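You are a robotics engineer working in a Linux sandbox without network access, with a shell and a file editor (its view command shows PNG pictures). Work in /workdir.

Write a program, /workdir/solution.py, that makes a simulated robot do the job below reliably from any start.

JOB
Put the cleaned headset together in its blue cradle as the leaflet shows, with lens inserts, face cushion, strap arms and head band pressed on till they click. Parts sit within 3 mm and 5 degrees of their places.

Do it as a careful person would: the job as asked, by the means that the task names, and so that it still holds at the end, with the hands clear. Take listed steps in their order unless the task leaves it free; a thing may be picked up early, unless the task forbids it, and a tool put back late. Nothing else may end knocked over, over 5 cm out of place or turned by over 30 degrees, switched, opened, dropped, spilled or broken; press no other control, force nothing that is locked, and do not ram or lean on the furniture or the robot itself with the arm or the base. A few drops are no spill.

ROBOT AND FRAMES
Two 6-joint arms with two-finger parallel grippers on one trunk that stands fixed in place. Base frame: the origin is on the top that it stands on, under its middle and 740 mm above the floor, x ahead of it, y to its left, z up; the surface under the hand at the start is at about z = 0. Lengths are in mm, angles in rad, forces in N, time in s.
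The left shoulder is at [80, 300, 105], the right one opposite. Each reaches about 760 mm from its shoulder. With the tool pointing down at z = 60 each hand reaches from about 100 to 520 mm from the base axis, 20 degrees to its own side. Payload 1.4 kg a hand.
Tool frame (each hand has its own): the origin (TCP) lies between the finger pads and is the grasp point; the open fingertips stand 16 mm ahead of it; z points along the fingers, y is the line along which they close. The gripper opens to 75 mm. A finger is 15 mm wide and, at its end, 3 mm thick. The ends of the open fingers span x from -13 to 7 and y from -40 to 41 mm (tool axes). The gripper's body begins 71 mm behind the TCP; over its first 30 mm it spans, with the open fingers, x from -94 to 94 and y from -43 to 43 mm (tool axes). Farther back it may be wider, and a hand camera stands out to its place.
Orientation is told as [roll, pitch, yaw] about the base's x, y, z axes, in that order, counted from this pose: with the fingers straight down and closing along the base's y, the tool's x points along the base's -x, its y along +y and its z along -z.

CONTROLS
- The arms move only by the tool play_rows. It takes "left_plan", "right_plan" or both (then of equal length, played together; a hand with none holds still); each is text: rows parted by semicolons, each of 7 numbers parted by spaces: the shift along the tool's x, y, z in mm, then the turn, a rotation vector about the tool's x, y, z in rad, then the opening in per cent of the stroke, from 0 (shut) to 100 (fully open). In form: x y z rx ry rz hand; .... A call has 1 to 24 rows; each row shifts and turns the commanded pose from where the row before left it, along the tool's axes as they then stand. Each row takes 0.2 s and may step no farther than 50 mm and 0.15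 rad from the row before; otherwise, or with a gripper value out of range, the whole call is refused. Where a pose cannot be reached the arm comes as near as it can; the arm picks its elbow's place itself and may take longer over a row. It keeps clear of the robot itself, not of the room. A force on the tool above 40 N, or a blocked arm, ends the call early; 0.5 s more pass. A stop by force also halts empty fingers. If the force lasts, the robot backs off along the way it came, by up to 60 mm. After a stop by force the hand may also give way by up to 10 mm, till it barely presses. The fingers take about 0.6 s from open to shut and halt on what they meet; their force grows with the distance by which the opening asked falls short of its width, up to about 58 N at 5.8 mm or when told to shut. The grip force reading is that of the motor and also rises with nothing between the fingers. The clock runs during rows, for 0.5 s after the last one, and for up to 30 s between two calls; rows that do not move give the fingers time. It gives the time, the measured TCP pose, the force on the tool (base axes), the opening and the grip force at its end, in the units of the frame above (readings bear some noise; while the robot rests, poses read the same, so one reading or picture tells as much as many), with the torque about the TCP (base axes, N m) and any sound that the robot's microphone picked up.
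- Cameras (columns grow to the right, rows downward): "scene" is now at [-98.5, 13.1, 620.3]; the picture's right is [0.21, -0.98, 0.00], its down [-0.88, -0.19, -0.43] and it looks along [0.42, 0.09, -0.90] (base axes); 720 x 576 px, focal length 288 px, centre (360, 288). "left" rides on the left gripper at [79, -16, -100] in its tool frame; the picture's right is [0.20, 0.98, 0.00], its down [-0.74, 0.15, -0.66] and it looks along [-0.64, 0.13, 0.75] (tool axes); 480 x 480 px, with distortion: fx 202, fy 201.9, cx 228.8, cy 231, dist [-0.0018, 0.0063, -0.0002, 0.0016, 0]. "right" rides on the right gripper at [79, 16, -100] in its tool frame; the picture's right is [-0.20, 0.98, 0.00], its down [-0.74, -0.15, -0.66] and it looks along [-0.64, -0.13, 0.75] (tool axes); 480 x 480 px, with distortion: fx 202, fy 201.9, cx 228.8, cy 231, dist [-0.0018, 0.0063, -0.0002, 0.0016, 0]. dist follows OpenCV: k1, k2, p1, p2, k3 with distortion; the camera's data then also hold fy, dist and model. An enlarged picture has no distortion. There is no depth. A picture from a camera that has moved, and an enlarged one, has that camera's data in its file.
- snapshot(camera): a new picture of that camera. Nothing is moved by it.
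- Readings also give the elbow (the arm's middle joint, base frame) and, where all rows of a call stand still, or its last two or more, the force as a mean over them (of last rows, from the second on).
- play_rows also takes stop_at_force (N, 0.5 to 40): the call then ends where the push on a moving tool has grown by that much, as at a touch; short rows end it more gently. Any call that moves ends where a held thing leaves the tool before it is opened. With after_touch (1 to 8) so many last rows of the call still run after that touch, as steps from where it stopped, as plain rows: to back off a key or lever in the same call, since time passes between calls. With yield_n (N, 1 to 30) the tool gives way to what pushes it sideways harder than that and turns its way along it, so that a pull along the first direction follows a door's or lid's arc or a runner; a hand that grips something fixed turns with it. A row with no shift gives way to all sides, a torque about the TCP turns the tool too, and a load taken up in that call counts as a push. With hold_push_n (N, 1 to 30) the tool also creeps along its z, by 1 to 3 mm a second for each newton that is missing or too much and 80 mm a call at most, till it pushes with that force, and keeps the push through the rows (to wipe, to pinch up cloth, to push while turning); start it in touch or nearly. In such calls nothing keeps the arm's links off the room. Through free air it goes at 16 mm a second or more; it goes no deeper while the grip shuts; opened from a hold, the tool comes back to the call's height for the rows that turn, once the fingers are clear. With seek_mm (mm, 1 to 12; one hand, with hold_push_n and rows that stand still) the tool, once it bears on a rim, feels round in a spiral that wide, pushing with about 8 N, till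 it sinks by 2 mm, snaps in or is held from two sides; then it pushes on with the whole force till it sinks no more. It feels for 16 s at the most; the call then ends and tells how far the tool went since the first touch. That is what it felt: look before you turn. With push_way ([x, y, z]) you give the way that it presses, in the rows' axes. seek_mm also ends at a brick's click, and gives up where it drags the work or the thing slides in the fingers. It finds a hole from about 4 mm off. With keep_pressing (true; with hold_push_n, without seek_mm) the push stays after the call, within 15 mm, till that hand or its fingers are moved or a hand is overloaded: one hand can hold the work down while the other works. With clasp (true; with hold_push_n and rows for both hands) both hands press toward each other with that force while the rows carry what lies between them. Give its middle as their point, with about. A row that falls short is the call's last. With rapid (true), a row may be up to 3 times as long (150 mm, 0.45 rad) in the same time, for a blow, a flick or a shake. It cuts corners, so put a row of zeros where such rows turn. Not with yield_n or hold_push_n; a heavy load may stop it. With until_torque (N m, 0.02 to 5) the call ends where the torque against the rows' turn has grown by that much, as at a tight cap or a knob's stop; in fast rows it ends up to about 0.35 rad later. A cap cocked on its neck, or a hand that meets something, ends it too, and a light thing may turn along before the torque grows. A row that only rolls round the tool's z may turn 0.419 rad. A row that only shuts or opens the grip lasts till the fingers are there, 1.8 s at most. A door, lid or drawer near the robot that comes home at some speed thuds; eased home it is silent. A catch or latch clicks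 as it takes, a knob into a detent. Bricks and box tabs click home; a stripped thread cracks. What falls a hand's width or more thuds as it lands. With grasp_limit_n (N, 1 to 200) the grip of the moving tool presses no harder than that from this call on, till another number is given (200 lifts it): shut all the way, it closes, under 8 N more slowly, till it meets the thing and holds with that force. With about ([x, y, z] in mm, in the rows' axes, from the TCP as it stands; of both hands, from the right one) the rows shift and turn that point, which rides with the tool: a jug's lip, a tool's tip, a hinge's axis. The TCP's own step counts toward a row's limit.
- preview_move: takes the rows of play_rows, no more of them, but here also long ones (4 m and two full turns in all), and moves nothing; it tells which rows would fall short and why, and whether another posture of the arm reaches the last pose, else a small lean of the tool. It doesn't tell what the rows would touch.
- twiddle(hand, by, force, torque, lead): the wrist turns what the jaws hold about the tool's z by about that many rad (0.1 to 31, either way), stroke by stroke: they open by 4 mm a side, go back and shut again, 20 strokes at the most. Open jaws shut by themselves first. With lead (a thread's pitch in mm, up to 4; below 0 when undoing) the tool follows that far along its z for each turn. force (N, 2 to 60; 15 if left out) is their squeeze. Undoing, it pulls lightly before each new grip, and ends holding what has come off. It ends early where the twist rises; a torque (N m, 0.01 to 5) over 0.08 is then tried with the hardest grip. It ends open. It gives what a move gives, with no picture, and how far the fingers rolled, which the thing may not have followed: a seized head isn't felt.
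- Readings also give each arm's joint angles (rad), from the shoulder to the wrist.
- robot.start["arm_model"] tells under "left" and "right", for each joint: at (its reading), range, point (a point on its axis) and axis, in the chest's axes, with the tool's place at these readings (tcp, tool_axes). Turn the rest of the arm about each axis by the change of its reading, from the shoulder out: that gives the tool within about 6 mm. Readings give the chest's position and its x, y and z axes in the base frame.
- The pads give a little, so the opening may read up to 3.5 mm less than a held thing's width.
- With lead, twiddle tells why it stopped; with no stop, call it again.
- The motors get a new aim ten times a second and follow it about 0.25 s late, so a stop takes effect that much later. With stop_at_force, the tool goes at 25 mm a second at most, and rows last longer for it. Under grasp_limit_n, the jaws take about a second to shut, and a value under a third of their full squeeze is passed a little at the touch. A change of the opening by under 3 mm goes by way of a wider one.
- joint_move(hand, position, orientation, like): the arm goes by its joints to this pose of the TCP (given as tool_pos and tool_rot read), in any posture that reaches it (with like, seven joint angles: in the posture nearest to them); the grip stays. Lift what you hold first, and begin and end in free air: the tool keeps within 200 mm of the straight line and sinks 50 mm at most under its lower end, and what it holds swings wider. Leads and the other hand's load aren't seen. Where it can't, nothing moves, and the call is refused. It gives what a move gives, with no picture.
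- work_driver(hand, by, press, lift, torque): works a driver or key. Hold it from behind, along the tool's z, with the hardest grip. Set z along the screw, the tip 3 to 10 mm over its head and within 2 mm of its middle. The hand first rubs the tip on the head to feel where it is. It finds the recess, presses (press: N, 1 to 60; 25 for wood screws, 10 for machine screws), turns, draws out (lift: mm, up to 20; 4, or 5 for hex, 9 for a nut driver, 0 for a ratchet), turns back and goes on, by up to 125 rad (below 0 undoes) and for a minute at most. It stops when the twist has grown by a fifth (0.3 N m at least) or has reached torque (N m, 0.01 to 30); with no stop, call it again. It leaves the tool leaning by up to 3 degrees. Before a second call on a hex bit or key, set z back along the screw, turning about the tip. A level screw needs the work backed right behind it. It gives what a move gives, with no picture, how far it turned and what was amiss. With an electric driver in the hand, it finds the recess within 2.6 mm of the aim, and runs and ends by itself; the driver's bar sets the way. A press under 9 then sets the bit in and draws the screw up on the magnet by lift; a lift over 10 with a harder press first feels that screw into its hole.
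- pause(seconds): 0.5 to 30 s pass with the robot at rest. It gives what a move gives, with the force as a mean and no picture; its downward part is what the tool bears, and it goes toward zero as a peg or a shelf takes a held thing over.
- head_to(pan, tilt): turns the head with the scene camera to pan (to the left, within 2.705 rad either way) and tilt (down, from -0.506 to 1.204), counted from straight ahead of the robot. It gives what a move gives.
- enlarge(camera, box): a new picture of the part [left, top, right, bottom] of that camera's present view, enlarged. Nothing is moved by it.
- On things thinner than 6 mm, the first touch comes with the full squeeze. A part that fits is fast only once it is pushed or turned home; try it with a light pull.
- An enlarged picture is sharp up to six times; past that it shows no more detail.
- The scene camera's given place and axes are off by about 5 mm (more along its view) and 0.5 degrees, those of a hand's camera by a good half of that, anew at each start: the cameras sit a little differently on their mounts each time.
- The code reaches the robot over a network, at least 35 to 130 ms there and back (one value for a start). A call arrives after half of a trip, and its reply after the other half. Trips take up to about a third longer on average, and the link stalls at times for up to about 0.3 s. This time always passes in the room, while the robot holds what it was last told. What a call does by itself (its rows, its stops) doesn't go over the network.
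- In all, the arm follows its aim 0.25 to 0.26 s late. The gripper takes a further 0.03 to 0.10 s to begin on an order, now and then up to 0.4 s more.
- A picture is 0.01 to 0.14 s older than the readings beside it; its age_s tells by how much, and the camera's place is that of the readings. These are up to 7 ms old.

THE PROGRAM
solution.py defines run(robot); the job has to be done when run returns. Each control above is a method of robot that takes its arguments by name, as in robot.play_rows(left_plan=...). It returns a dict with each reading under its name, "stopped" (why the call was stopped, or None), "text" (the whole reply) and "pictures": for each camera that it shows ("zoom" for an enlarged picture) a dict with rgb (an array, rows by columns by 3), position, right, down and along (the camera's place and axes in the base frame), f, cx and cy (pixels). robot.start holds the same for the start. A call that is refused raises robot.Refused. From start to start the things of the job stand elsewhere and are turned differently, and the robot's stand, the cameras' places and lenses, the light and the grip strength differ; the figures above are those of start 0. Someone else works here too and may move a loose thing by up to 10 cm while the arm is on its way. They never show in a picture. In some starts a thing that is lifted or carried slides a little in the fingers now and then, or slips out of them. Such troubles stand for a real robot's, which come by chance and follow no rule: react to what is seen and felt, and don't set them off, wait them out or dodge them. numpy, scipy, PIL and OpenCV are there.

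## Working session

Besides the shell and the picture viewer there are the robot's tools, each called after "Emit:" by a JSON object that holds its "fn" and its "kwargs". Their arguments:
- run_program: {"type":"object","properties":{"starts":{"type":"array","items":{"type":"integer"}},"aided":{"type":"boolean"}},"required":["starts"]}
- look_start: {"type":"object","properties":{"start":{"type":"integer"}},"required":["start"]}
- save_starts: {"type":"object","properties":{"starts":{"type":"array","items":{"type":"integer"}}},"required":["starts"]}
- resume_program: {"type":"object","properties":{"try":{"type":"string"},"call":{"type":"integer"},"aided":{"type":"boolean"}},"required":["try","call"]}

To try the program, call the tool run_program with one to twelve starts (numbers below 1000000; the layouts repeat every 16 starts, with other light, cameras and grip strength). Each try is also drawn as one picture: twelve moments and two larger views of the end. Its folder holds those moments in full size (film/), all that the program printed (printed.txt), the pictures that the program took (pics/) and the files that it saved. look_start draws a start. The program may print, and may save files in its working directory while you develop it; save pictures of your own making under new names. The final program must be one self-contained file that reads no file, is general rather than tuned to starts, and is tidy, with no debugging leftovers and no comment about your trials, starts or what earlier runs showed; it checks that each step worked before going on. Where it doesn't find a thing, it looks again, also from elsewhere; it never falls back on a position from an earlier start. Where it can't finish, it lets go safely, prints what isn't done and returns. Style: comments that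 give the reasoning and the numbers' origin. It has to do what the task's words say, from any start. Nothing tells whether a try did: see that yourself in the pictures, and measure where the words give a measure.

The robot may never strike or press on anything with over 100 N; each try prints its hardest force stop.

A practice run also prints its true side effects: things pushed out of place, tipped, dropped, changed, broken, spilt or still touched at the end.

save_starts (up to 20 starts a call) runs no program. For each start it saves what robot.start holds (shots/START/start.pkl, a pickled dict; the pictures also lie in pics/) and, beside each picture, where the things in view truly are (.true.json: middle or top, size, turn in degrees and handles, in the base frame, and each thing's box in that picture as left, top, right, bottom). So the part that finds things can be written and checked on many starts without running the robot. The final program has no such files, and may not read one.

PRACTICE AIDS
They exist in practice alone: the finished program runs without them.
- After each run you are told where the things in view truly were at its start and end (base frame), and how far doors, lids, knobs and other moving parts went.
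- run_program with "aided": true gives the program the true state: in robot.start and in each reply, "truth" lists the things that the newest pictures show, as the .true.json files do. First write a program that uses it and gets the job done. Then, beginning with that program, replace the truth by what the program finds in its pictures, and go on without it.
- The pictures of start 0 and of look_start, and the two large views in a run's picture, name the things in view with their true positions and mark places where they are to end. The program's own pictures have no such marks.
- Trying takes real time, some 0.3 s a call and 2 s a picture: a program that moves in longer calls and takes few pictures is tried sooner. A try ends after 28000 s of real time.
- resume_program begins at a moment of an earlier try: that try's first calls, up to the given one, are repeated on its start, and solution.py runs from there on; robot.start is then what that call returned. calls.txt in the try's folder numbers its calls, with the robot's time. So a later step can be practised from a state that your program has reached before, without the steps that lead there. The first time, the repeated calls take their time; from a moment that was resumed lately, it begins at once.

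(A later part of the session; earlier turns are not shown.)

```bash
cd /workdir && cat src/40_fit.py src/50_arm.py
```

```text
# ---------------------------------------------------------------------------
# Measuring: the shapes' edges are laid on the edges in the pictures
# ---------------------------------------------------------------------------


def camera_pose(picture):
    u, _, v = np.linalg.svd(np.c_[picture["right"], picture["down"], picture["along"]])
    T = pose(picture["position"])
    T[:3, :3] = u @ v
    return T


class View:
    """A picture, the frame of its camera, and the things and spheres that may block the sight."""

    def __init__(self, picture, camera, things=(), spheres=np.zeros((0, 4))):
        self.rgb, self.camera, self.things, self.spheres = picture["rgb"], camera, list(things), spheres
        self.smooth = cv2.GaussianBlur(self.rgb.astype(np.float32), (0, 0), 0.8)
        self.f, self.centre = picture["f"], np.array([picture["cx"], picture["cy"]])
        self.size, self.nearness = np.array(self.rgb.shape[1::-1]), {}

    def pixels(self, points):
        """Where points of the base frame show."""
        local = apply(inv(self.camera.world), points)
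        return local[..., :2] / np.maximum(local[..., 2:], 1) * self.f + self.centre

    def behind_spheres(self, points):
        eye = self.camera.world[:3, 3]
        sight, centres = points - eye, self.spheres[:, :3] - eye
        along = sight / norm(sight)[:, None] @ centres.T
        return (((centres ** 2).sum(1) - along ** 2 < self.spheres[:, 3] ** 2)
                & (along > 0) & (along < norm(sight)[:, None])).any(1)

    def outline(self, thing, gap=4):
        """The thing's edge points that nothing hides, in its own frame, and their normals."""
        to_camera = inv(self.camera.world)
        T = to_camera @ thing.world
        points, normals = thing.mesh.outline(T, gap / self.f)
        rays = points[:, :2] / points[:, 2:]
        pixels = rays * self.f + self.centre
        k = np.flatnonzero(((pixels > 3) & (pixels < self.size - 4)).all(1))
        k = k[thing.mesh.nearness(T, rays[k] + normals[k] * 0.3 / self.f) < 1 / (points[k, 2] - 0.8)]
        k = k[~self.behind_spheres(apply(self.camera.world, points[k]))]
        for other in self.things:
            if other is thing or not len(k):
                continue
            extent = self.pixels(other.corners())
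            if (extent.min(0) > pixels[k].max(0)).any() or (extent.max(0) < pixels[k].min(0)).any():
                continue
            for aside in (-3, 3):  # an edge within 3 pixels of being hidden is left out too
                near = other.mesh.nearness(to_camera @ other.world, rays[k] + normals[k] * aside / self.f)
                k = k[near < 1 / (points[k, 2] - 1.5)]
        return apply(inv(T), points[k]), normals[k]

    def edges_across(self, pixels, normals, reach):
        """The three strongest edges along each normal: their offsets in pixels and their contrast."""
        steps = np.arange(-reach - 2, reach + 3)
        profile = 0
        for aside in (-1.5, 0, 1.5):
            at = pixels[:, None] + aside * (normals[:, ::-1] * [-1, 1])[:, None] + steps[:, None] * normals[:, None]
            profile = profile + cv2.remap(self.smooth, (at - 0.5).astype(np.float32), None, cv2.INTER_LINEAR,
                                          borderMode=cv2.BORDER_REPLICATE) / 3
        slope = norm(profile[:, 2:] - profile[:, :-2])
        before, here, after = slope[:, :-2], slope[:, 1:-1], slope[:, 2:]
        light = (profile[:, 3:-1] + profile[:, 1:-3]).mean(2) / 2 + 40
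        contrast = np.where((here > before) & (here >= after), here / light, 0)
        offsets = steps[2:-2] + 0.5 * (before - after) / np.minimum(before - 2 * here + after, -1e-6)
        best = np.argsort(-contrast, axis=1)[:, :3]
        contrast = np.take_along_axis(contrast, best, 1)
        return np.where(contrast > 0.06, np.take_along_axis(offsets, best, 1), 99), contrast  # 0.06: above the grain

    def edge_nearness(self, covered):
        """By tolerance and for 8 directions, how near each pixel is to an edge; none count on the covered things."""
        if covered not in self.nearness:
            gx, gy = (cv2.Sobel(self.smooth, cv2.CV_32F, *way) / 4 for way in ((1, 0), (0, 1)))
            xx, yy, xy = (gx * gx).sum(2), (gy * gy).sum(2), (gx * gy).sum(2)
            angle = np.arctan2(2 * xy, xx - yy) / 2
            contrast = 1000 * np.sqrt(xx + yy) / (self.smooth.mean(2) + 40)
            edges = cv2.Canny(np.int16(contrast * np.cos(angle)), np.int16(contrast * np.sin(angle)), 55, 90, L2gradient=True) > 0
            edges &= cv2.dilate(self.mask(covered), np.ones((7, 7), np.uint8)) == 0
            distances = np.array([cv2.distanceTransform(np.uint8(~(edges & (np.cos(2 * (angle - a)) > 0.75))), cv2.DIST_L2, 3)
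                                  for a in np.arange(8, dtype=np.float32) * np.pi / 8])
            self.nearness = {covered: {}}
            for tolerance in (8, 6, 4, 3, 2):
                near = 1 / (1 + (np.minimum(distances, 999) / tolerance) ** 2)
                near -= 0.7 * np.array([cv2.blur(m, (8 * tolerance,) * 2) for m in near])  # clutter earns nothing
                near[:, [0, -1]] = near[:, :, [0, -1]] = 0
                self.nearness[covered][tolerance] = near
        return self.nearness[covered]

    def exposure(self, thing):
        """The share of a thing that is in the picture and not behind an arm."""
        points = apply(thing.world, thing.cloud[::10])
        pixels = self.pixels(points)
        return np.mean(((pixels > 0) & (pixels < self.size)).all(1) & ~self.behind_spheres(points))

    def mask(self, things, arms=False):
        mask = np.zeros(self.rgb.shape[:2], np.uint8)
        if arms:
            coarse = np.stack(np.meshgrid(*(np.arange(2, end, 4) for end in self.size)), -1)
            far = apply(self.camera.world, 2000 * level((coarse.reshape(-1, 2) - self.centre) / self.f, 1))
            mask = cv2.resize(np.uint8(self.behind_spheres(far)).reshape(coarse.shape[:2]), mask.shape[::-1])
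        for thing in things:
            for triangle in np.clip(self.pixels(thing.corners()), -9999, 9999).astype(np.int32)[thing.mesh.faces]:
                cv2.fillConvexPoly(mask, triangle, 1)
        return mask


def spread(shift, turn, pivot=np.eye(4)):
    """The expected error of a pose: its six columns are the twists along and about the pivot's axes."""
    R, place = pivot[:3, :3], pivot[:3, 3]
    return np.block([[R, np.cross(place, R.T).T], [0 * R, R]]) * np.r_[shift * np.ones(3), turn * np.ones(3)]


def level_spread(thing, shift, turn):
    """For a thing that rests on the table: it slides and turns about the upright, and hardly more."""
    upright = inv(thing.world) @ pose(thing.corners().mean(0))
    return spread(np.array([shift, shift, 0.1]), np.array([0.002, 0.002, turn]), upright)


class Fit:
    """Least squares over some frames, each held to where it was by its expected error."""

    def __init__(self, free):
        self.frames = list(free)
        self.scale = block_diag(*free.values())  # the unknowns are counted in expected errors
        self.found = {}

    def poses(self):
        return [frame.local for frame in self.frames]

    def restore(self, poses=None):
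        for frame, T in zip(self.frames, poses or self.before):
            frame.local = T

    def shift(self, unknowns):
        self.restore([T @ pose(t[:3], t[3:]) for T, t in zip(self.poses(), (self.scale @ unknowns).reshape(-1, 6))])

    def slopes(self, view, thing, points, normals):
        """How far each point moves along its normal, in pixels, with each unknown."""
        camera = view.camera.world
        points = apply(thing.world, points)
        local = apply(inv(camera), points)
        pull = view.f / local[:, 2:] * np.c_[normals, -(normals * local[:, :2]).sum(1) / local[:, 2]] @ camera[:3, :3].T
        columns = []
        for frame in self.frames:
            sign = (frame in thing.lineage()) - (frame in view.camera.lineage())
            own = sign * pull @ frame.world[:3, :3]
            columns += [own, np.cross(apply(inv(frame.world), points), own)]
        return np.hstack(columns) @ self.scale

    def step(self, terms):
        """One Gauss-Newton step over (slopes, misses, weights) terms."""
        drift = np.concatenate([twist(inv(T) @ frame.local) for T, frame in zip(self.before, self.frames)])
        matrix, target = np.eye(len(drift)), -np.linalg.solve(self.scale, drift)
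        for slopes, misses, weights in terms:
            matrix += slopes.T * weights @ slopes
            target += slopes.T * weights @ misses
        self.shift(np.linalg.solve(matrix, target))

    def rough(self, pairs, covered=()):
        """Search the whole range of expected errors for the poses at which most outline points lie near an edge.

        Thousands of guesses are scored with a wide tolerance; the best 150 then each climb on their own
        as it narrows, so that a near miss on the wrong edges cannot crowd out the right fit.
        """
        rng, sights = np.random.default_rng(0), []
        for view in dict.fromkeys(view for view, _ in pairs):
            outlines = [(thing, *view.outline(thing)) for seen_in, thing in pairs if seen_in is view]
            pixels = np.vstack([view.pixels(apply(thing.world, points)) for thing, points, _ in outlines])
            if len(pixels) < 20:
                continue
            few = np.unique(np.linspace(0, len(pixels) - 1, 200).astype(int))
            normals = np.vstack([normals for _, _, normals in outlines])[few]
            slopes = [np.vstack([self.slopes(view, thing, points, np.tile(way, (len(points), 1)))
                                 for thing, points, _ in outlines])[few] for way in np.eye(2)]
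            ways = np.round(np.arctan2(normals[:, 1], normals[:, 0]) * 8 / np.pi).astype(int) % 8
            hidden = tuple(thing for thing in covered if thing in view.things and (view, thing) not in pairs)
            sights.append((view, hidden, pixels[few].T.astype(np.float32), np.float32(slopes), ways))
        if not sights:
            return self
        stacked = np.vstack([np.vstack(slopes) for _, _, _, slopes, _ in sights])
        gains, directions = np.linalg.eigh(stacked.T @ stacked * 2 / len(stacked))  # pixels squared, by direction
        guesses = 1.3 * rng.standard_normal((6000, 1, len(gains)))
        guesses[0] = 0
        for tolerance in (8, 8, 6, 4, 4, 3, 2, 2):
            scores = -0.5 * (guesses ** 2).sum(-1)
            for view, hidden, pixels, slopes, ways in sights:
                x, y = (np.clip(at + guesses.astype(np.float32) @ slope.T, 0, end - 1).astype(np.int32)
                        for at, slope, end in zip(pixels, slopes, view.size))
                scores += 0.25 * view.edge_nearness(hidden)[tolerance][ways, y, x].sum(-1)
            best = guesses[np.arange(len(guesses)), scores.argmax(1)][np.argsort(-scores.max(1))[:150]]
            strides = np.minimum(0.6 * tolerance / np.sqrt(np.abs(gains) + 1), 0.4)
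            steps = rng.standard_normal((len(best), 30, len(gains))) * strides
            steps[:, 0] = 0
            guesses = best[:, None] + steps @ directions.T
        self.shift(best[0])
        return self

    def fine(self, pairs):
        """Fit (view, thing) pairs, with a reach and a tolerance in pixels that narrow from round to round."""
        for reach, tolerance in ((8, 4), (6, 2), (4, 1.2), (3, 0.8)):
            matches = []
            for view, thing in pairs:
                points, normals = view.outline(thing)
                self.found[view, thing] = np.zeros(0)
                if len(points):
                    pixels = view.pixels(apply(thing.world, points))
                    matches.append((view, thing, points, normals, pixels, *view.edges_across(pixels, normals, reach)))
            for _ in range(4):
                terms = []
                for view, thing, points, normals, pixels, offsets, contrast in matches:
                    misses = offsets - ((view.pixels(apply(thing.world, points)) - pixels) * normals).sum(1)[:, None]
                    weights = contrast / (contrast + 0.15) / (1 + (misses / tolerance) ** 2) ** 2
                    best = np.arange(len(points)), weights.argmax(1)
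                    self.found[view, thing] = misses[best]
                    # Neighbouring points err together, so each counts for less than its own precision;
                    # and a thing that fits badly is probably hidden, so its few matches are chance.
                    credit = 0.5 * np.mean(np.abs(misses[best]) < 2 * tolerance) ** 2
                    terms.append((self.slopes(view, thing, points, normals), misses[best], credit * weights[best] / tolerance))
                self.step(terms)
        return self

    def share(self, things, view=None):
        """The share of the things' visible outline that lies on an edge; 0 if hardly any of it is in sight."""
        misses = np.concatenate([m for (v, thing), m in self.found.items() if thing in things and view in (v, None)] + [[]])
        return np.mean(np.abs(misses) < 1.5) if len(misses) >= 25 else 0.0


# ---------------------------------------------------------------------------
# Driving an arm. Each joint is a spring with friction: it stops short of its
# command by a lag, and beyond that it pushes in proportion.
# ---------------------------------------------------------------------------

STROKE = 75.0
STIFFNESS = np.array([80, 80, 80, 10, 10, 10]) * 1e3  # N mm a rad, from command, reading and force in a press
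USUAL_LAG = np.array([7, 16, 19, 21, 19, 16]) * 1e-3
SCATTER = 0.003  # a joint that is moved comes to rest about this far from its aim
LEVERS = np.array([450, 450, 350, 220, 200, 130])  # mm a rad, about the most that each joint moves anything


class Setback(Exception):
    """A step did not come off; the state has to be looked at afresh."""


class Arm:
    def __init__(self, robot, side):
        self.robot, self.side, self.reply = robot, side, robot.start
        self.command, self.opening = self.read_pose(), STROKE
        self.bias = np.zeros(6)  # true joint angles less the read ones
        self.sightings = []  # postures, each with the bias seen there
        self.lag = {1: USUAL_LAG.copy(), -1: -USUAL_LAG}
        self.tool = Frame(self.command)
        self.camera = Frame(inv(self.command) @ camera_pose(robot.start["pictures"][side]), self.tool)
        self.gripper = Thing("gripper", gripper_shape(STROKE), self.tool)
        self.held, self.clicks = None, 0
        self.way_out = None  # in a tight place: the tool pose to withdraw to

    def reading(self, name):
        return self.reply[f"{self.side}_{name}"]

    def read_pose(self):
        return pose(self.reading("tool_pos"), Rotation.from_euler("xyz", self.reading("tool_rot")).as_rotvec()) @ DOWN

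    @property
    def q(self):
        return inverse(self.side, self.read_pose()) + self.bias

    @property
    def aim(self):
        return inverse(self.side, self.command) + self.bias

    def spheres(self):
        return arm_spheres(self.side, self.q, hand_spheres(self.side, self.reading("width")))

    def load(self):
        """The hand and what it holds, as spheres in the tool frame."""
        hand = hand_spheres(self.side, max(self.opening, self.reading("width")))
        if not self.held:
            return hand
        return np.vstack([hand, np.c_[apply(self.held.local, self.held.spheres[:, :3]), self.held.spheres[:, 3]]])

    def take_in(self, reply):
        self.reply = reply
        self.tool.local = forward(self.side, self.q)
        self.gripper.mesh = gripper_shape(self.reading("width"))
        self.clicks += str(reply.get("heard")).count("snap")

    def trust_sight(self):
        """Keep the difference between the seen and the read pose for the next moves."""
        self.bias = self.bias + inverse(self.side, self.tool.local) - self.q
        self.sightings.append((self.q, self.bias))

    def recall(self, goal):
        """The bias changes with the posture: take it from the sightings nearest to the goal."""
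        if self.sightings:
            postures, biases = np.array(self.sightings).transpose(1, 0, 2)
            self.bias = np.average(biases, 0, (norm((postures - goal) * LEVERS) ** 2 + 30 ** 2) ** -2)
            self.tool.local = forward(self.side, self.q)

    def send(self, aims, rest=2, **options):
        """Command these joint angles one after another, in as many rows as their steps need."""
        steps, q0 = [], self.aim
        for q in aims:
            q = np.clip(q - self.bias, LOWEST + 0.01, HIGHEST - 0.01) + self.bias
            step = twist(inv(forward(self.side, q0)) @ forward(self.side, q))
            count = int(max(norm(step[:3]) / 42, norm(step[3:]) / 0.13)) + 1  # a row may go 50 mm and 0.15 rad
            steps += list(np.linspace(q0, q, count + 1)[1:])
            q0 = q
        steps += [q0] * rest
        for first in range(0, len(steps), 24):
            rows = []
            for q in steps[first:first + 24]:
                row = np.round(twist(inv(self.command) @ forward(self.side, q - self.bias)), 5)
                self.command = self.command @ pose(row[:3], row[3:])
                rows.append(" ".join(f"{v:.5f}" for v in row) + f" {100 * self.opening / STROKE:.1f}")
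            self.take_in(self.robot.play_rows(**{f"{self.side}_plan": ";".join(rows)}, **options))
            if self.reply["stopped"] or "short by" in self.reply["text"]:
                self.regain_command()
                raise Setback(f"{self.side} arm: {self.reply['stopped'] or 'a row fell short'}")

    def regain_command(self):
        """After a broken call the commanded pose is unknown: make it the present one."""
        self.command = self.read_pose()
        if "commanded pose is now the measured one" not in self.reply["text"]:
            self.take_in(self.robot.joint_move(hand=self.side, position=list(self.reading("tool_pos")),
                                               orientation=list(self.reading("tool_rot"))))

    def follow(self, path, free=True):
        """Go through these joint angles, each joint commanded ahead by its lag."""
        start, aims, way = self.q, [], np.zeros(6)
        lag = np.clip(self.aim - start, self.lag[-1] / 2, self.lag[1] / 2)  # half way in, friction holds a joint still
        before = start
        for q in path:
            going = np.abs(q - before) > 0.0015
            way = np.where(going, np.sign(q - before), way)
            before = np.where(going, q, before)
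            lag = np.where(way > 0, self.lag[1], np.where(way < 0, self.lag[-1], lag))
            aims.append(before + lag)
        self.send(aims)
        if free:
            left = self.aim - self.q
            for s in BOTH:
                # The lag is known where the joint slid, and at least this large where it stuck.
                known = (way == s) & ((np.abs(self.q - start) > 0.003) | (s * left > s * self.lag[s]))
                seen = s * np.clip(s * left, 0, 2 * USUAL_LAG)
                self.lag[s] = np.where(known, (self.lag[s] + seen) / 2, self.lag[s])

    def line(self, T, step=10, free=True):
        """Move the tool straight to T."""
        start = self.tool.local
        way = twist(inv(start) @ T)
        count = int(max(norm(way[:3]) / step, norm(way[3:]) / 0.06)) + 1
        path = [inverse(self.side, start @ pose(way[:3] * t, way[3:] * t)) for t in np.arange(1, count + 1) / count]
        if min(leeway(q - self.bias) for q in path) < -0.03:
            raise Setback(f"{self.side} arm: out of reach")
        self.follow(path, free)

    def trim(self, T, points, within, tries=6):
        """Bring points of the tool frame to where they lie with the tool at T.

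        Every joint that moves adds its scatter, so each try moves only those that gain more than they add.
        Height counts less than the level miss, and a turn counts as its travel at 25 mm.
        """
        weights = np.r_[np.tile([1, 1, 0.5], len(points)) / np.sqrt(len(points)), [25] * 3]
        for _ in range(tries):
            now, q = self.tool.local, self.q
            miss = weights * np.r_[(apply(T, points) - apply(now, points)).ravel(), twist(T @ inv(now))[3:]]
            if norm(miss) < within:
                return True
            frames, axes, _ = joint_frames(self.side, q)
            slopes = weights[:, None] * np.vstack([jacobian(self.side, q, p) for p in apply(now, points)]
                                                  + [np.array([F[:3, :3] @ a for F, a in zip(frames, axes)]).T])
            options = []
            for used in list(itertools.product((0, 1), repeat=6))[1:]:
                part = slopes * used
                change = np.linalg.solve(part.T @ part + 10 * np.eye(6), part.T @ miss)
                options.append((norm(miss - part @ change) ** 2 + SCATTER ** 2 * (part ** 2).sum(), tuple(change)))
            self.follow([q + min(options)[1]])
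        return False

    def lean(self, force, point):
        """The change of command that makes the tool push with this force at this point."""
        return jacobian(self.side, self.q, point).T @ force / STIFFNESS

    def grip(self, opening, limit=200):
        self.opening = opening
        self.send([], rest=6, grasp_limit_n=limit)
```

```bash
cd /workdir && cat src/60_parts.py src/70_find.py src/75_scene.py
```

```text
# ---------------------------------------------------------------------------
# The parts, their places, and the ways to hold them
# ---------------------------------------------------------------------------


class Grasp:
    """The tool's pose in a part's frame, the width gripped there, and how much it is disliked."""

    def __init__(self, tool, width, cost=0.0):
        self.tool, self.width, self.cost = tool, width, cost
        self.opening = min(width + 14, STROKE)


def grasps(place, acrosses, leans, width, cost=0.0):
    """The pads at a place, closing along level directions at these angles from y, the tool leaning forward.

    Upright grasps are liked best: the camera then looks down on the work.
    """
    return [Grasp(pose(place, across * Z) @ DOWN @ pose(turn=-np.radians(lean) * Y) @ pose(-PAD), width, cost + abs(lean) / 30)
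            for across in acrosses for lean in leans]


class Place(Frame):
    """Where a part can be put. entry: how far above it the part first meets its guides."""

    def __init__(self, local, parent=None, entry=0.0):
        super().__init__(local, parent)
        self.entry = entry


class Part(Thing):
    """A part of the headset.

    mates: its points that meet the guides of its seat. turns: about z, after which it looks the same.
    """

    def __init__(self, name, mesh, colour, seats, mates, turns, holds, mixups=(0,)):
        super().__init__(name, mesh, None, [(colour, mesh.surface(90))], mixups)
        self.seats, self.mates, self.holds = seats, np.array(mates, float), holds
        self.turns = [pose(turn=2 * np.pi * k / turns * Z) for k in range(turns)]
        self.spheres = np.c_[mesh.surface(120), np.full(120, 3)]
        self.clicks = True
        self.seat = None  # set once the part is home


def make_parts(visor):
    """The parts in the leaflet's order. The pads' middle is 8 mm from the fingertips' rim."""
    def seats(top, *places):
        return [Place(pose(place), visor, top - place[2]) for place in places]

    def ring(name, mesh, colour, height, width):
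        holds = grasps((0, 37, 10), [0, np.pi], flat, width)
        for s in BOTH:  # off its middle a ring is pressed on unevenly
            holds += grasps((s * 38, -37, 10), [0, np.pi], flat, width, 3)
        return Part(name, mesh, colour, seats(PIN_TOP, (0, 0, height)), [(s * PIN, 0, 0) for s in BOTH], 1, holds, (0, np.pi))

    def lens():
        part = Part("lens insert", lens_shape(), "orange", barrels, [(0, 0, 0)], 24, grasps((0, 0, 10), [0], flat, 46))
        part.marks = [("orange", part.cloud[norm(part.cloud[:, :2]) > 18][::10])]
        return part

    def strap():
        part = Part("strap arm", strap_shape(), "white", sockets, [(0, 0, 0)], 2,
                    grasps((0, 0, 110.5), [np.pi / 2], steep, 6) + grasps((0, 0, 110.5), [0], steep, 22, 1),
                    np.arange(6) * np.pi / 6)
        part.rests = [pose(SLOT_FLOOR * Z)]
        return part

    # The wrist cannot point straight down at the height of the straps' tips, so there the tool has to lean.
    flat, steep = (0, 15, 30, -15), (0, 10, 20, 28, 36, 44, 52, 60)
    barrels = seats(BARREL_TOP, *[(s * BARREL[0], BARREL[1], PLATE) for s in BOTH])
    sockets = seats(PLATE, *[(s * SOCKET, 0, 23) for s in BOTH])
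    spacer = ring("spacer frame", spacer_shape(), "grey", PLATE, 7.7)
    spacer.clicks = False
    cushion = ring("face cushion", cushion_shape(), "black", PLATE + 10, 12.6)
    band = Part("head band", band_shape(), "white", seats(143, (0, 0, 122)), [(s * SOCKET, 0, 0) for s in BOTH], 2,
                grasps((0, 0, 80), [0], steep, 33.5) + grasps((0, 0, 86.5), [np.pi / 2], steep, 61.8, 1.5))
    return [lens(), lens(), spacer, cushion, strap(), strap(), band]


# ---------------------------------------------------------------------------
# Finding: where in a picture a thing may be, by its colours and shape
# ---------------------------------------------------------------------------

CELL, RIM = 4, 35  # maps of the table have cells of 4 mm, and a rim of cells as wide as half the longest thing
TABLE = np.stack(np.meshgrid(*(np.arange(low - RIM * CELL, high + RIM * CELL, CELL)
                               for low, high in ((-40, 640), (-720, 720))), indexing="ij"), -1)  # all that is in reach
AROUND = {"orange": 41, "blue": 101, "black": 17, "grey": 11, "white": 17}  # cells: a few times a thing's thickness


def colours(view):
    """How much each pixel looks like each material, from 0 to 1.

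    Colours are ratios to the table's wood, which cancels the light and the camera's cast. In logarithms,
    red over green is +0.4 on the lens rings and -0.5 on the cradle; blue over red is +0.6 on all grey
    things; brightness is -0.6 on the cushion, about 0 on the spacer and +0.3 or more on straps and band.
    """
    def ramp(values, none, full):
        return np.clip((values - none) / (full - none), 0, 1)

    r, g, b = np.log(view.smooth + 8).transpose(2, 0, 1)
    tones = np.array([r - g, b - r, (r + g + b) / 3])
    wood = tones[1] <= max(-0.2, tones[1].min())
    red, blue, light = tones - np.median(tones[:, wood], axis=1)[:, None, None]
    cradle = ramp(red, -0.3, -0.42) * ramp(blue, 0.6, 0.9)
    grey = ramp(blue, 0.15, 0.5) * (1 - cradle)
    return {"orange": ramp(red, 0.1, 0.3), "blue": cradle, "black": grey * ramp(light, -0.1, -0.45),
            "grey": grey * ramp(light, -0.7, -0.4), "white": grey * ramp(light, -0.25, 0.15),
            "wood": ramp(np.abs(blue), 0.4, 0.25) * ramp(np.abs(red), 0.2, 0.1)}


def laid_flat(view, image, height):
    """An image of the view as a map of the level plane at this height; 0 where that is out of sight."""
    at = view.pixels(np.dstack([TABLE, np.full(TABLE.shape[:2], height)])) - 0.5
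    return cv2.remap(np.float32(image), np.float32(np.clip(at, -9, 9999)), None, cv2.INTER_LINEAR)


def candidates(view, marks, covered):
    """The likeliest level poses of a thing with these marks, best first.

    The picture is laid flat at each height of the thing. A pose scores where its marks fall on their
    colour more than their surroundings do. A thing in full sight scores 0.3 or more.
    """
    clear, likeness = 1 - view.mask(covered, True), colours(view)
    reach = max(norm(points[:, :2]).max() for _, points in marks)
    yaws = np.arange(0, 2 * np.pi, 1.5 * CELL / reach)
    rows, columns = np.array(TABLE.shape[:2]) - 2 * RIM
    scores = np.zeros((len(yaws), rows, columns), np.float32)
    for colour, points in marks:
        heights, around = np.round(points[:, 2] / 6) * 6, (AROUND[colour],) * 2
        for z in set(heights):
            value, seen = laid_flat(view, likeness[colour] * clear, z), laid_flat(view, clear, z)
            layer = (value - seen * cv2.blur(value, around) / (cv2.blur(seen, around) + 0.01)) / len(points) / len(marks)
            for score, yaw in zip(scores, yaws):
                for i, j, _ in np.round(apply(pose(turn=yaw * Z), points[heights == z]) / CELL).astype(int) + RIM:
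                    score += layer[i:i + rows, j:j + columns]
    best, found = scores.max(0), []
    while len(found) < 4 and best.max() > 0.15:
        i, j = np.unravel_index(best.argmax(), best.shape)
        found.append((best[i, j], pose([*TABLE[i + RIM, j + RIM], 0], yaws[scores[:, i, j].argmax()] * Z)))
        best[max(i - 9, 0):i + 10, max(j - 9, 0):j + 10] = 0
    return found


# ---------------------------------------------------------------------------
# The scene: what is known to be where, and the looks that tell it
# ---------------------------------------------------------------------------

GOOD = 0.65  # share of an outline on edges: a right fit has 0.8 or more, a wrong one 0.55 or less


class Scene:
    """An eye is an arm, for the camera on its hand, or None for the head's."""

    def __init__(self, robot):
        self.robot = robot
        self.arms = [Arm(robot, side) for side in SIDES]
        self.head = Frame(np.eye(4), Frame(camera_pose(robot.start["pictures"]["scene"])))
        plate = cradle_shape().surface(200)
        self.cradle = Thing("cradle", cradle_shape(), None,
                            [("blue", plate[(np.abs(plate[:, :2]) > [88, 50]).any(1)]),
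                             ("black", level(rounded(68, 34, 20, 6), PLATE))], (0, np.pi))
        self.visor = Thing("headset visor", visor_shape(), self.cradle)
        self.leaflet, self.rack = Thing("leaflet", leaflet_shape()), Thing("slotted block", rack_shape())
        self.parts = make_parts(self.visor)
        self.known = []
        self.bare = np.zeros(TABLE.shape[:2], bool)  # where the head has seen bare wood

    def group(self, thing):
        """A thing with all that rides on it."""
        return [other for other in [self.cradle, self.visor, self.rack] + self.parts if thing in other.lineage()]

    def loose(self):
        return [thing for thing in self.known if thing.parent is None and thing not in (self.cradle, self.leaflet)]

    def missing(self):
        """Large and tall things come first: once found they are masked, and no smaller one is taken for them."""
        return [thing for thing in [self.cradle] + self.parts[::-1] if thing not in self.known]

    def forget(self, thing):
        self.known = [other for other in self.known if other is not thing]
        thing.ride(None)

    def view(self, eye, things=(), margin=0):
        """A picture, enlarged round these things with a margin in mm."""
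        name, camera = (eye.side, eye.camera) if eye else ("scene", self.head)
        plain = View(self.robot.start["pictures"][name], camera)
        low, high = np.zeros(2), plain.size
        if things:
            points = np.vstack([thing.corners() for thing in things])
            pixels = np.clip(plain.pixels(points), 0, plain.size)
            margin *= plain.f / norm(points.mean(0) - camera.world[:3, 3])
            # Keep the picture's own proportions, and enlarge no more than five times.
            half = plain.size * np.clip((np.ptp(pixels, axis=0) / 2 + margin) / plain.size, 0.1, 0.5).max()
            middle = np.clip((pixels.min(0) + pixels.max(0)) / 2, half, plain.size - half)
            low, high = middle - half, middle + half
        picture = self.robot.enlarge(camera=name, box=[int(round(v)) for v in (*low, *high)])["pictures"]["zoom"]
        spheres = np.vstack([arm.spheres() + [0, 0, 0, 4] for arm in self.arms if arm is not eye])
        return View(picture, camera, self.known + ([eye.gripper] if eye else []), spheres)

    def calibrate(self, arm):
        """Find where the hand's camera really sits, from the open fingers in its picture."""
        pairs = [(self.view(arm), arm.gripper)]
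        Fit({arm.camera: spread(2.5, 0.005)}).rough(pairs).fine(pairs)

    # ----- finding things

    def confirm(self, eye, thing, guesses, doubt):
        """Try these poses on an enlarged picture and keep the best. Tells its share, or None if it is hidden."""
        shapes, before = self.group(thing) or [thing], thing.local
        thing.local = guesses[0]
        view = self.view(eye, shapes, 15 + 2 * doubt)
        view.things += [shape for shape in shapes if shape not in view.things]
        pairs, results = [(view, shape) for shape in shapes], []
        for guess in guesses if view.exposure(thing) > 0.55 else []:
            thing.local = guess
            free = {thing: level_spread(thing, doubt, doubt / 60)}
            if eye:
                free[eye.tool] = spread(4, 0.015)
            elif thing is self.cradle:  # its known size and level plate also tell the head's true height and tilt
                free[self.head] = spread(np.array([4, 4, 8]), 0.008)
            fit = Fit(free).rough(pairs, view.things).fine(pairs)
            results.append((fit.share(shapes), fit.poses()))
            fit.restore()
        thing.local = before
        if not results:
            return None
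        share, poses = max(results, key=lambda result: result[0])
        if share > GOOD:
            fit.restore(poses)
            if eye:
                eye.trust_sight()
        return share

    def look_round(self, eye):
        """Search one picture for all that is missing."""
        view = self.view(eye)
        own = [eye.gripper] if eye else []
        if not eye:
            self.bare |= laid_flat(view, colours(view)["wood"], 0) > 0.5
        for thing in self.missing():
            if self.cradle not in self.known and (eye or thing is not self.cradle):
                return  # the cradle comes first, and from the head, which is set right on it
            found = [(score, T, rest) for rest in thing.rests for score, T in candidates(
                view, [(colour, apply(rest, points)) for colour, points in thing.marks], self.known + own)]
            for _, T, rest in sorted(found, key=lambda one: -one[0])[:4]:
                if (self.confirm(eye, thing, [T @ pose(turn=a * Z) @ rest for a in thing.mixups], 8) or 0) > GOOD:
                    self.known += self.group(thing)
                    break
            if self.cradle in self.known and self.leaflet not in self.known:
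                self.find_leaflet(view)
        self.find_rack()

    def find_leaflet(self, view):
        """The leaflet stands behind the cradle and faces the same way."""
        self.leaflet.local = self.cradle.world @ pose(190 * Y)
        pairs, front = [(view, self.leaflet)], inv(self.leaflet.local) @ self.leaflet.local
        Fit({self.leaflet: spread(np.array([55, 28, 0.1]), np.array([0.002, 0.002, 0.05]), front)}).rough(pairs).fine(pairs)
        self.known.append(self.leaflet)

    def find_rack(self):
        """The rack is under the straps; two of them also tell the direction of its slots."""
        straps = [part for part in self.loose() if part.name == "strap arm" and part.world[2, 2] > 0.9]
        if self.rack in self.known or not straps:
            return
        guesses = [straps[0].world @ pose([s * SLOT, 0, -SLOT_FLOOR]) for s in BOTH]
        if len(straps) == 2:
            first, second = (strap.world[:3, 3] * [1, 1, 0] for strap in straps)
            guesses = [pose((first + second) / 2, np.arctan2(*(second - first)[1::-1]) * Z)]
            for strap in straps:
                strap.local = pose(strap.world[:3, 3], heading(guesses[0]) * Z)
        self.rack.local = guesses[0]
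        if (self.confirm(None, self.rack, guesses, 3) or 0) > GOOD or len(straps) == 2:
            self.known.append(self.rack)

    def review(self):
        """See whether the loose parts are still where they were: someone else works here too."""
        for thing in self.loose():
            if thing is not self.rack and (self.confirm(None, thing, [thing.local], 3) or 1) < GOOD:
                self.forget(thing)

    # ----- measuring a hand against the things

    def feel(self, arm, view=None):
        """Measure how the held part lies in the fingers. It can slide along the pads and turn about their axis."""
        part = arm.held
        pairs = [(view or self.view(arm, [part], 20), part)]
        for slide in (1.5, 8):
            fit = Fit({part: spread(np.array([slide, 1, slide]), np.array([0.025, slide / 45, 0.025]), inv(part.local) @ pose(PAD))})
            if fit.rough(pairs, [arm.gripper]).fine(pairs).share([part]) > GOOD:
                return
            fit.restore()
        raise Setback(f"the {part.name} cannot be made out in the fingers")

    def sight(self, arm, target, doubt, cross=False):
        """Correct the hand's pose, doubtful by so many mm, from the target and its neighbours in the hand's picture.

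        With cross, the head's picture of the held part and the target counts too.
        """
        shapes, held = self.group(target), [arm.held] if arm.held else []
        near = self.view(arm, shapes + held, 12 + 3 * doubt)
        if held:
            self.feel(arm, near)
        around = [(near, thing) for thing in self.known if thing not in held + [self.leaflet] and near.exposure(thing) > 0.05]
        pairs = around + [(near, part) for part in held]
        free = {thing: level_spread(thing, 2, 0.04) for _, thing in around if thing in self.loose()}
        for strap in [thing for thing in free if thing.name == "strap arm"]:
            free[strap] = spread(np.array([2, 2, 0.3]), np.array([0.02, 0.02, 0.06]))  # it can lean in its slot
        free.update({part: spread(0.5, 0.01) for part in held})
        free[self.visor] = level_spread(self.visor, 0.2, 0.003)  # it has a little play in the cradle
        if cross:
            far = self.view(None, shapes + held, 15)
            pairs += [(far, thing) for thing in shapes + held]
            free[self.head] = spread(0.3, 0.0005)
        for slack in (doubt, 2 * doubt + 2):
            tool = {arm.tool: spread(slack, slack / 250)}
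            fit = Fit({**tool, **free})
            Fit(tool).rough(around, held + [arm.gripper])
            if target in free:
                Fit({**tool, target: free[target]}).rough([(near, target)], near.things)
            if fit.fine(pairs).share(shapes, near) > GOOD:
                arm.trust_sight()
                return
            fit.restore()
        if target in self.loose():
            self.forget(target)
        raise Setback(f"the {target.name} is not seen where it should be")
```

```bash
cd /workdir && cat src/77_plan.py src/80_job.py
```

```text
# ---------------------------------------------------------------------------
# Planning: which arm, which grasp, which way
# ---------------------------------------------------------------------------

MAST, WALL = 65, 380  # room for the head's mast round the origin; the wall stands farther than this behind the visor
BACK_OFF = pose(-25 * Z)  # from a grasp to where the fingers are clear of the part
LIFT = 28  # takes a strap out of its slot, which is 22 mm deep
FOLDED = np.array([-0.45, 1.9, 1.3, np.pi / 2, 0])  # an arm without its first joint; the hand is then 175 mm up
PARKED = np.r_[-0.25, FOLDED]
DETOUR = 9  # the cost of setting a part down on the way, against that of an awkward grasp


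def lifted(q, by):
    """The arm swung up at the shoulder, which unlike a straight lift never runs the wrist into its stop."""
    return q - [0, by, 0, 0, 0, 0]


class Room:
    """What an arm has to keep clear of, with the other arm parked or where it is."""

    def __init__(self, scene, arm, without=None, parked=False):
        other = scene.arms[arm is scene.arms[0]]
        self.arm, self.side = arm, arm.side
        self.other = arm_spheres(other.side, PARKED, other.load()) if parked else other.spheres()
        self.to_cradle = inv(scene.cradle.world)
        self.headset = np.vstack([apply(thing.world, thing.cloud[::40]) for thing in scene.group(scene.cradle)])
        self.tree = cKDTree(np.vstack([apply(thing.world, thing.cloud) for thing in scene.known if thing is not without]))

    def gaps(self, spheres):
        """Each sphere's distance from the nearest thing. The links come first, as from arm_spheres."""
        centres = spheres[..., :3]
        gap = np.minimum.reduce([
            self.tree.query(centres, distance_upper_bound=100)[0], centres[..., 2],
            WALL - apply(self.to_cradle, centres)[..., 1], norm(centres[..., :2]) - MAST,
            (norm(centres[..., None, :] - self.other[:, :3]) - self.other[:, 3]).min(-1) - 25])
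        own_foot = norm(centres - arm_base(self.side) + 30 * Z) - 75
        gap[..., len(LINKS):] = np.minimum(gap, own_foot)[..., len(LINKS):]
        return gap - spheres[..., 3]

    def handling(self, place, turn, grasp, margin=0.06):
        """How awkward it is to take up or put down a part at a place; inf if it cannot be done.

        Joints near their ends count, and things near the arm. The margin in rad is for the bias
        that is yet to be seen and for the command's lead.
        """
        tool = place.world @ turn @ grasp.tool
        qs = [inverse(self.side, T) for T in (tool, tool @ BACK_OFF, raised(tool, place.entry + 8))]
        tightest = min(leeway(q - self.arm.bias) for q in qs)
        if tightest < margin:
            return np.inf
        hand = hand_spheres(self.side, grasp.width + 6)
        spheres = np.array([arm_spheres(self.side, q, hand) for q in qs])
        gaps = self.gaps(spheres)
        if gaps.min() < 0:
            return np.inf
        # The fingertips are placed by sight; farther from them an error of angle adds up.
        wanted = np.minimum(1.5 + 0.12 * norm(spheres[0, :, :3] - apply(tool, PAD)), 30)
        strain = max(0, 0.25 - tightest) * 12 + max(0, (wanted - gaps).max()) / 3
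        if place.parent:  # a seat is found by sight, so the hand's camera has to see enough of the headset
            seen = apply(inv(raised(tool, place.entry) @ self.arm.camera.local), self.headset)
            strain += max(0, 4 - 16 * np.mean(np.abs(seen[:, :2]).max(1) < 1.05 * seen[:, 2]))
        return strain

    def best_turn(self, part, place, grasp, margin=0.06):
        return min(((self.handling(place, turn, grasp, margin), turn) for turn in part.turns), key=lambda one: one[0])

    def route(self, start, goal):
        """Joint angles from start to goal: the shortest of some ways up, across and down that keeps 30 mm clear."""
        def folded(q, posture):
            return np.r_[q[0], posture, q[4:]]

        def tucked(q, posture):
            return np.r_[q[0], posture, np.pi / 2, 0]

        def travel(way):
            return norm(np.diff(way, axis=0) * LEVERS)

        postures = [(-0.1, 1.7, 1.25), (-0.45, 1.9, 1.3), (-0.3, 1.5, 1.35), (-0.7, 2.0, 1.2), (-0.7, 1.6, 1.35),
                    (0.1, 1.2, 1.35), (-0.9, 2.3, 1.3)]
        ways = [[start, lifted(start, a), lifted(goal, b), goal] for a, b in itertools.product((0, 0.12, 0.3, 0.5), repeat=2)]
        ways += [[start, lifted(start, a), form(start, p), form(goal, p), lifted(goal, b), goal]
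                 for a, b in itertools.product((0, 0.2), repeat=2) for p in postures for form in (folded, tucked)]
        hand = self.arm.load()
        ends = self.gaps(np.array([arm_spheres(self.side, q, hand) for q in (start, goal)]))
        best = (np.inf, None)
        for way in sorted(ways, key=lambda way: travel(way).sum()):
            if any(leeway(q) < min(0.06, leeway(start), leeway(goal)) for q in way):
                continue
            path = np.vstack([np.linspace(a, b, int(length / 22) + 2)[1:]
                              for a, b, length in zip(way, way[1:], travel(way)) if length > 0] + [goal])
            spheres = np.array([arm_spheres(self.side, q, hand) for q in np.vstack([start, path])])
            # Near its ends the path need only be as clear as they are.
            wanted = np.minimum.reduce([np.full(spheres.shape[:2], 30.0)]
                                       + [gap - 3 + 0.3 * norm(spheres[..., :3] - end[:, :3])
                                          for gap, end in zip(ends, spheres[[0, -1]])])
            short = (wanted - self.gaps(spheres)).max()
            if short <= 0:
                return path
            if short < best[0]:
                best = (short, path)
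        if best[0] > 18:
            raise Setback(f"{self.side} arm: no clear way")
        return best[1]


class Planner:
    def __init__(self, scene):
        self.scene = scene
        self.failures = collections.Counter()  # by arm and grasp, so that a second try is a different one

    def free_seats(self, part):
        return [seat for seat in part.seats if all(other.seat is not seat for other in self.scene.parts)]

    def rooms(self, part):
        return {arm: Room(self.scene, arm, part, True) for arm in self.scene.arms}

    def options(self, part, place, rooms):
        """The strain of each arm and grasp that can handle the part at a place."""
        strains = {(arm, grasp): room.best_turn(part, place, grasp)[0] + (grasp.cost + 1.5 * self.failures[arm, grasp]) / 2
                   for arm, room in rooms.items() for grasp in part.holds}
        return {key: strain for key, strain in strains.items() if strain < np.inf}

    def direct(self, part):
        """For each free seat, the cost, arm and grasp of the best way to take the part straight there."""
        rooms, plans = self.rooms(part), []
        takes = self.options(part, Place(part.world, None, LIFT - 8), rooms)
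        for seat in self.free_seats(part):
            puts = self.options(part, seat, rooms)
            plans.append(min([(takes[key] + puts[key], *key, seat) for key in takes if key in puts]
                             + [(DETOUR, None, None, seat)], key=lambda plan: plan[0]))
        return plans

    def plan(self, parts):
        """Which of these like parts to take, with which arm and grasp, and where to."""
        plans = []
        for part in parts:
            for cost, arm, grasp, seat in self.direct(part):
                before, part.local, part.seat = part.local, seat.world, seat
                cost += sum(self.direct(other)[0][0] for other in parts if other is not part)
                part.local, part.seat = before, None
                plans.append((cost, part, arm, grasp, seat))
        _, part, arm, grasp, seat = min(plans, key=lambda plan: plan[0])
        if arm:
            return part, arm, grasp, seat
        takes = self.options(part, Place(part.world, None, LIFT - 8), self.rooms(part))
        for arm, grasp in sorted(takes, key=takes.get)[:6]:
            stop = self.stopover(part, arm, grasp, [seat])
            if stop:
                return part, arm, grasp, stop
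        raise Setback(f"the {part.name} cannot be brought to its place")

    def stops(self, part):
        """Where a part can be set down for a new grip: a strap in a slot or loosely in a socket, others on bare wood."""
        scene = self.scene
        if part.name == "strap arm":
            places = [Place(raised(seat.local, 9), seat.parent, seat.entry - 9) for seat in self.free_seats(part)]
            places += [Place(pose([s * SLOT, 0, SLOT_FLOOR]), scene.rack, 22) for s in BOTH if scene.rack in scene.known]
            return [place for place in places
                    if all(norm(other.world[:3, 3] - place.world[:3, 3]) > 15 for other in scene.parts if other is not part)]
        # A gap in the wood as narrow as a part is the part itself, or its shadow; the known things are checked below.
        bare = cv2.morphologyEx(np.uint8(scene.bare), cv2.MORPH_CLOSE, np.ones((15, 15), np.uint8))
        inside = cv2.distanceTransform(bare, cv2.DIST_L2, 3) * CELL
        room, places = Room(scene, scene.arms[0], part, True), []
        for x, y, k in itertools.product(range(140, 480, 55), range(-495, 500, 55), range(12 // min(len(part.turns), 12))):
            T = pose([x, y, 0], k * np.pi / 6 * Z)
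            points = apply(T, part.spheres[::4, :3])
            i, j = np.round((points[:, :2] - TABLE[0, 0]) / CELL).astype(int).T
            if (inside[i, j].min() > 30 and room.tree.query(points, distance_upper_bound=50)[0].min() > 30
                    and min(norm(points[:, :2] - arm_base(side)[:2]).min() for side in SIDES) > 120):
                places.append(Place(T))
        return places

    def stopover(self, part, arm, grasp, seats):
        """The best place where this arm can set the part down so that either arm can take it on to a seat."""
        rooms, best = self.rooms(part), (np.inf, None)
        onward = sorted([(strain, *key) for seat in seats for key, strain in self.options(part, seat, rooms).items()],
                        key=lambda one: one[0])[:8]
        for stop in self.stops(part):
            cost = norm(stop.world[:2, 3] - part.world[:2, 3]) / 300
            if cost < best[0]:
                cost += rooms[arm].best_turn(part, stop, grasp)[0]
            for strain, second_arm, second_grasp in onward:
                if cost + strain < best[0]:
                    again = rooms[second_arm].best_turn(part, Place(stop.world, None, LIFT - 8), second_grasp, 0.12)[0]
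                    best = min(best, (cost + strain + again, stop), key=lambda one: one[0])
        return best[1]


# ---------------------------------------------------------------------------
# The job
# ---------------------------------------------------------------------------


class Job:
    def __init__(self, robot):
        self.robot, self.scene = robot, Scene(robot)
        self.planner = Planner(self.scene)

    # ----- moving through free air

    def travel(self, arm, goal):
        arm.recall(goal)
        arm.follow(Room(self.scene, arm, arm.held).route(arm.q, goal))

    def swing(self, arm, first_joint):
        goal = np.r_[first_joint, FOLDED]
        if np.abs(arm.q - goal).max() < 0.1:
            return
        if self.scene.known:
            self.travel(arm, goal)
        else:
            arm.follow(np.linspace(arm.q, goal, 12)[1:])

    def park(self, arm):
        self.swing(arm, PARKED[0])

    def approach(self, arm, tool, target):
        """Come down to a tool pose, given as a function, looking at the target on the way.

        Before the first look the hand may be 20 mm from where it is read, so that is taken 25 mm clear of everything.
        """
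        room, q = Room(self.scene, arm, arm.held), inverse(arm.side, tool())
        lift = max(np.arange(0.06, 0.45, 0.03),
                   key=lambda by: min(room.gaps(arm_spheres(arm.side, lifted(q, by), arm.load())).min(), 25) - 10 * by)
        self.travel(arm, lifted(q, lift))
        arm.way_out = arm.tool.local
        for doubt, end in ((7, lift / 2), (2, 0)) if lift > 0.13 else ((7, 0),):
            if target:
                self.scene.sight(arm, target, doubt)
            arm.follow(np.linspace(arm.q, lifted(inverse(arm.side, tool()), end), 6)[1:])

    def withdraw(self, arm):
        way_out, arm.way_out = arm.way_out, None
        if way_out is not None:
            arm.line(way_out, 6)

    # ----- finding

    def get_ready(self):
        """Fold the arms out of the head's sight, find everything, and let each hand take its bearings on the cradle."""
        for arm in self.scene.arms:
            up = lifted(arm.q, 0.3)
            arm.follow(np.vstack([np.linspace(arm.q, up, 5)[1:], np.linspace(up, np.r_[up[0], FOLDED], 10)[1:]]))
            self.scene.calibrate(arm)
            self.park(arm)
        self.find([self.scene.cradle], [None])
        self.find(self.scene.parts, [None], False)
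        for arm in self.scene.arms:
            x, y, _ = self.scene.cradle.world[:3, 3] - arm_base(arm.side)
            self.swing(arm, np.clip(-SIDES[arm.side] * np.arctan2(y, x) - 0.3, -0.8, 0.7))
            with contextlib.suppress(Setback):
                self.scene.sight(arm, self.scene.cradle, 10)
            self.park(arm)

    def find(self, wanted, eyes, insist=True):
        """Look for the wanted things, and while one is missing again with the arms swung elsewhere."""
        scene = self.scene
        for first_joint in (None, 0.7, -1.1, 0.2, -0.7):
            if all(thing in scene.known for thing in wanted):
                break
            for arm in scene.arms if first_joint is not None else []:
                with contextlib.suppress(Setback):
                    self.swing(arm, first_joint)
            for eye in eyes:
                if any(thing not in scene.known for thing in wanted):
                    scene.look_round(eye)
        for arm in scene.arms:
            self.park(arm)
        lacking = [thing.name for thing in wanted if thing not in scene.known]
        if lacking and insist:
            raise Setback("not found: " + ", ".join(lacking))

    # ----- taking up

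    def pick(self, arm, part, grasp):
        scene = self.scene
        turn = Room(scene, arm, part).best_turn(part, Place(part.world, None, LIFT - 8), grasp)[1]
        part.local = part.local @ turn

        def tool(back):
            return part.world @ grasp.tool @ pose(-back * Z)

        arm.opening = grasp.opening
        self.approach(arm, lambda: tool(25), part)
        arm.way_out = tool(25)
        for back in (5, 0):
            scene.sight(arm, part, 2)
            arm.line(tool(back), 6)
        arm.trim(tool(0), [PAD], 1.0, 3)
        arm.grip(0)
        # The pads give by up to 3.5 mm; on a strap they may have caught the collar, which is 6 mm thicker.
        if not max(grasp.width - 4.5, 2) < arm.reading("width") < grasp.width + 7:
            arm.grip(grasp.opening)
            scene.forget(part)
            raise Setback(f"the fingers missed the {part.name}")
        part.ride(arm.tool)
        arm.held, arm.way_out = part, raised(arm.tool.local, LIFT)
        self.withdraw(arm)
        scene.feel(arm)

    # ----- putting down

    def put(self, arm, grasp, place):
        """Bring the held part to a place and let it go there."""
        scene, part = self.scene, arm.held
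        strain, turn = Room(scene, arm, part).best_turn(part, place, Grasp(inv(part.local), grasp.width), 0.02)
        if strain == np.inf:
            raise Setback(f"the {part.name} cannot be put there as it lies in the fingers")
        goal = Place(place.local @ turn, place.parent, place.entry)
        if place.parent:
            self.fit_on(arm, goal)
        else:
            self.set_down(arm, goal)
        if place in part.seats and part.clicks:
            self.press(arm, goal)
        arm.send([arm.q])  # take the push off before the fingers open
        arm.grip(grasp.opening)
        arm.held, arm.way_out = None, arm.tool.local @ BACK_OFF
        part.parent, part.local = None, goal.world
        if place in part.seats:
            part.seat = place
            part.ride(scene.visor)
        self.withdraw(arm)
        self.park(arm)

    def tool_over(self, arm, goal, height):
        return raised(goal.world, height) @ inv(arm.held.local)

    def miss(self, arm, goal):
        """How far the held part's mates are from their places: sideways, and the highest one's height."""
        off = apply(arm.held.world, arm.held.mates) - apply(goal.world, arm.held.mates)
        return norm(off[:, :2]).max(), off[:, 2].max()

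    def set_down(self, arm, goal):
        """Lower the part till the table stops it: the hand then stays above its aim."""
        self.approach(arm, lambda: self.tool_over(arm, goal, 12), None)
        for height in range(8, -25, -4):
            arm.line(self.tool_over(arm, goal, height), 4, False)
            if self.miss(arm, goal)[1] > height + 5:
                return
        raise Setback("the table is not felt")

    def fit_on(self, arm, goal):
        """Line the part up just over its guides, then lower it on them in short steps."""
        scene, part, target = self.scene, arm.held, goal.lineage()[-1]
        self.approach(arm, lambda: self.tool_over(arm, goal, goal.entry + 7), target)
        scene.sight(arm, target, 2)
        arm.way_out = self.tool_over(arm, goal, goal.entry + 8)
        for _ in range(4):
            arm.trim(self.tool_over(arm, goal, goal.entry + 3), apply(part.local, part.mates), 0.6)
            scene.sight(arm, target, 1, True)
            if self.miss(arm, goal)[0] < 0.7:  # the guides' chamfers take up 1 to 2 mm
                break
        clicks = arm.clicks
        for height in (goal.entry - 7, 0) if goal.entry > 10 else (0,):
            arm.line(self.tool_over(arm, goal, height), 3, False)
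            if arm.clicks > clicks:
                return
            scene.sight(arm, target, 1.5, True)
            aside, above = self.miss(arm, goal)
            if above > goal.entry - 1.5 or aside > 2.5:
                raise Setback(f"the {part.name} did not slip on")

    def press(self, arm, goal):
        """Press ever harder till it clicks."""
        part, aim = arm.held, arm.aim
        for force in (4, 8, 12, 16, 20, 24):
            if arm.clicks:
                return
            arm.send([aim + arm.lean(-force * Z, apply(part.world, part.mates).mean(0))])
        if not arm.clicks:
            arm.send([arm.q])
            raise Setback(f"the {part.name} did not click")

    # ----- the whole

    def recover(self):
        for arm in self.scene.arms:
            with contextlib.suppress(Setback):
                if arm.held:
                    arm.send([], rest=4)
                    if arm.reading("width") < 2:
                        self.scene.forget(arm.held)
                        arm.held = None
                self.withdraw(arm)

    def install(self, like):
        """Fit one of these like parts, or bring it a stage nearer."""
        scene = self.scene
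        self.find(like, [None] + scene.arms)
        scene.review()
        self.find(like, [None] + scene.arms)
        part, arm, grasp, place = self.planner.plan(like)
        self.planner.failures[arm, grasp] += 1
        self.pick(arm, part, grasp)
        arm.clicks = 0
        for attempt in range(5):
            try:
                if attempt >= 3:
                    place = self.planner.stopover(part, arm, Grasp(inv(part.local), grasp.width), self.planner.free_seats(part))
                self.put(arm, grasp, place)
                self.planner.failures[arm, grasp] -= 1
                return
            except Setback as setback:
                print(setback)
                self.recover()
                if not arm.held:
                    return

    def work(self):
        self.get_ready()
        for _ in range(25):
            todo = [part for part in self.scene.parts if part.seat is None]
            if not todo or any(arm.held for arm in self.scene.arms):
                return
            try:
                self.install([part for part in todo if part.name == todo[0].name])
            except Setback as setback:
                print(setback)
                self.recover()


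def run(robot):
    job = Job(robot)
    try:
        job.work()
    except Setback as setback:
        print(setback)
    undone = [part.name for part in job.scene.parts if part.seat is None]
    print("Not fitted: " + ", ".join(undone) if undone else "The headset is together.")
```

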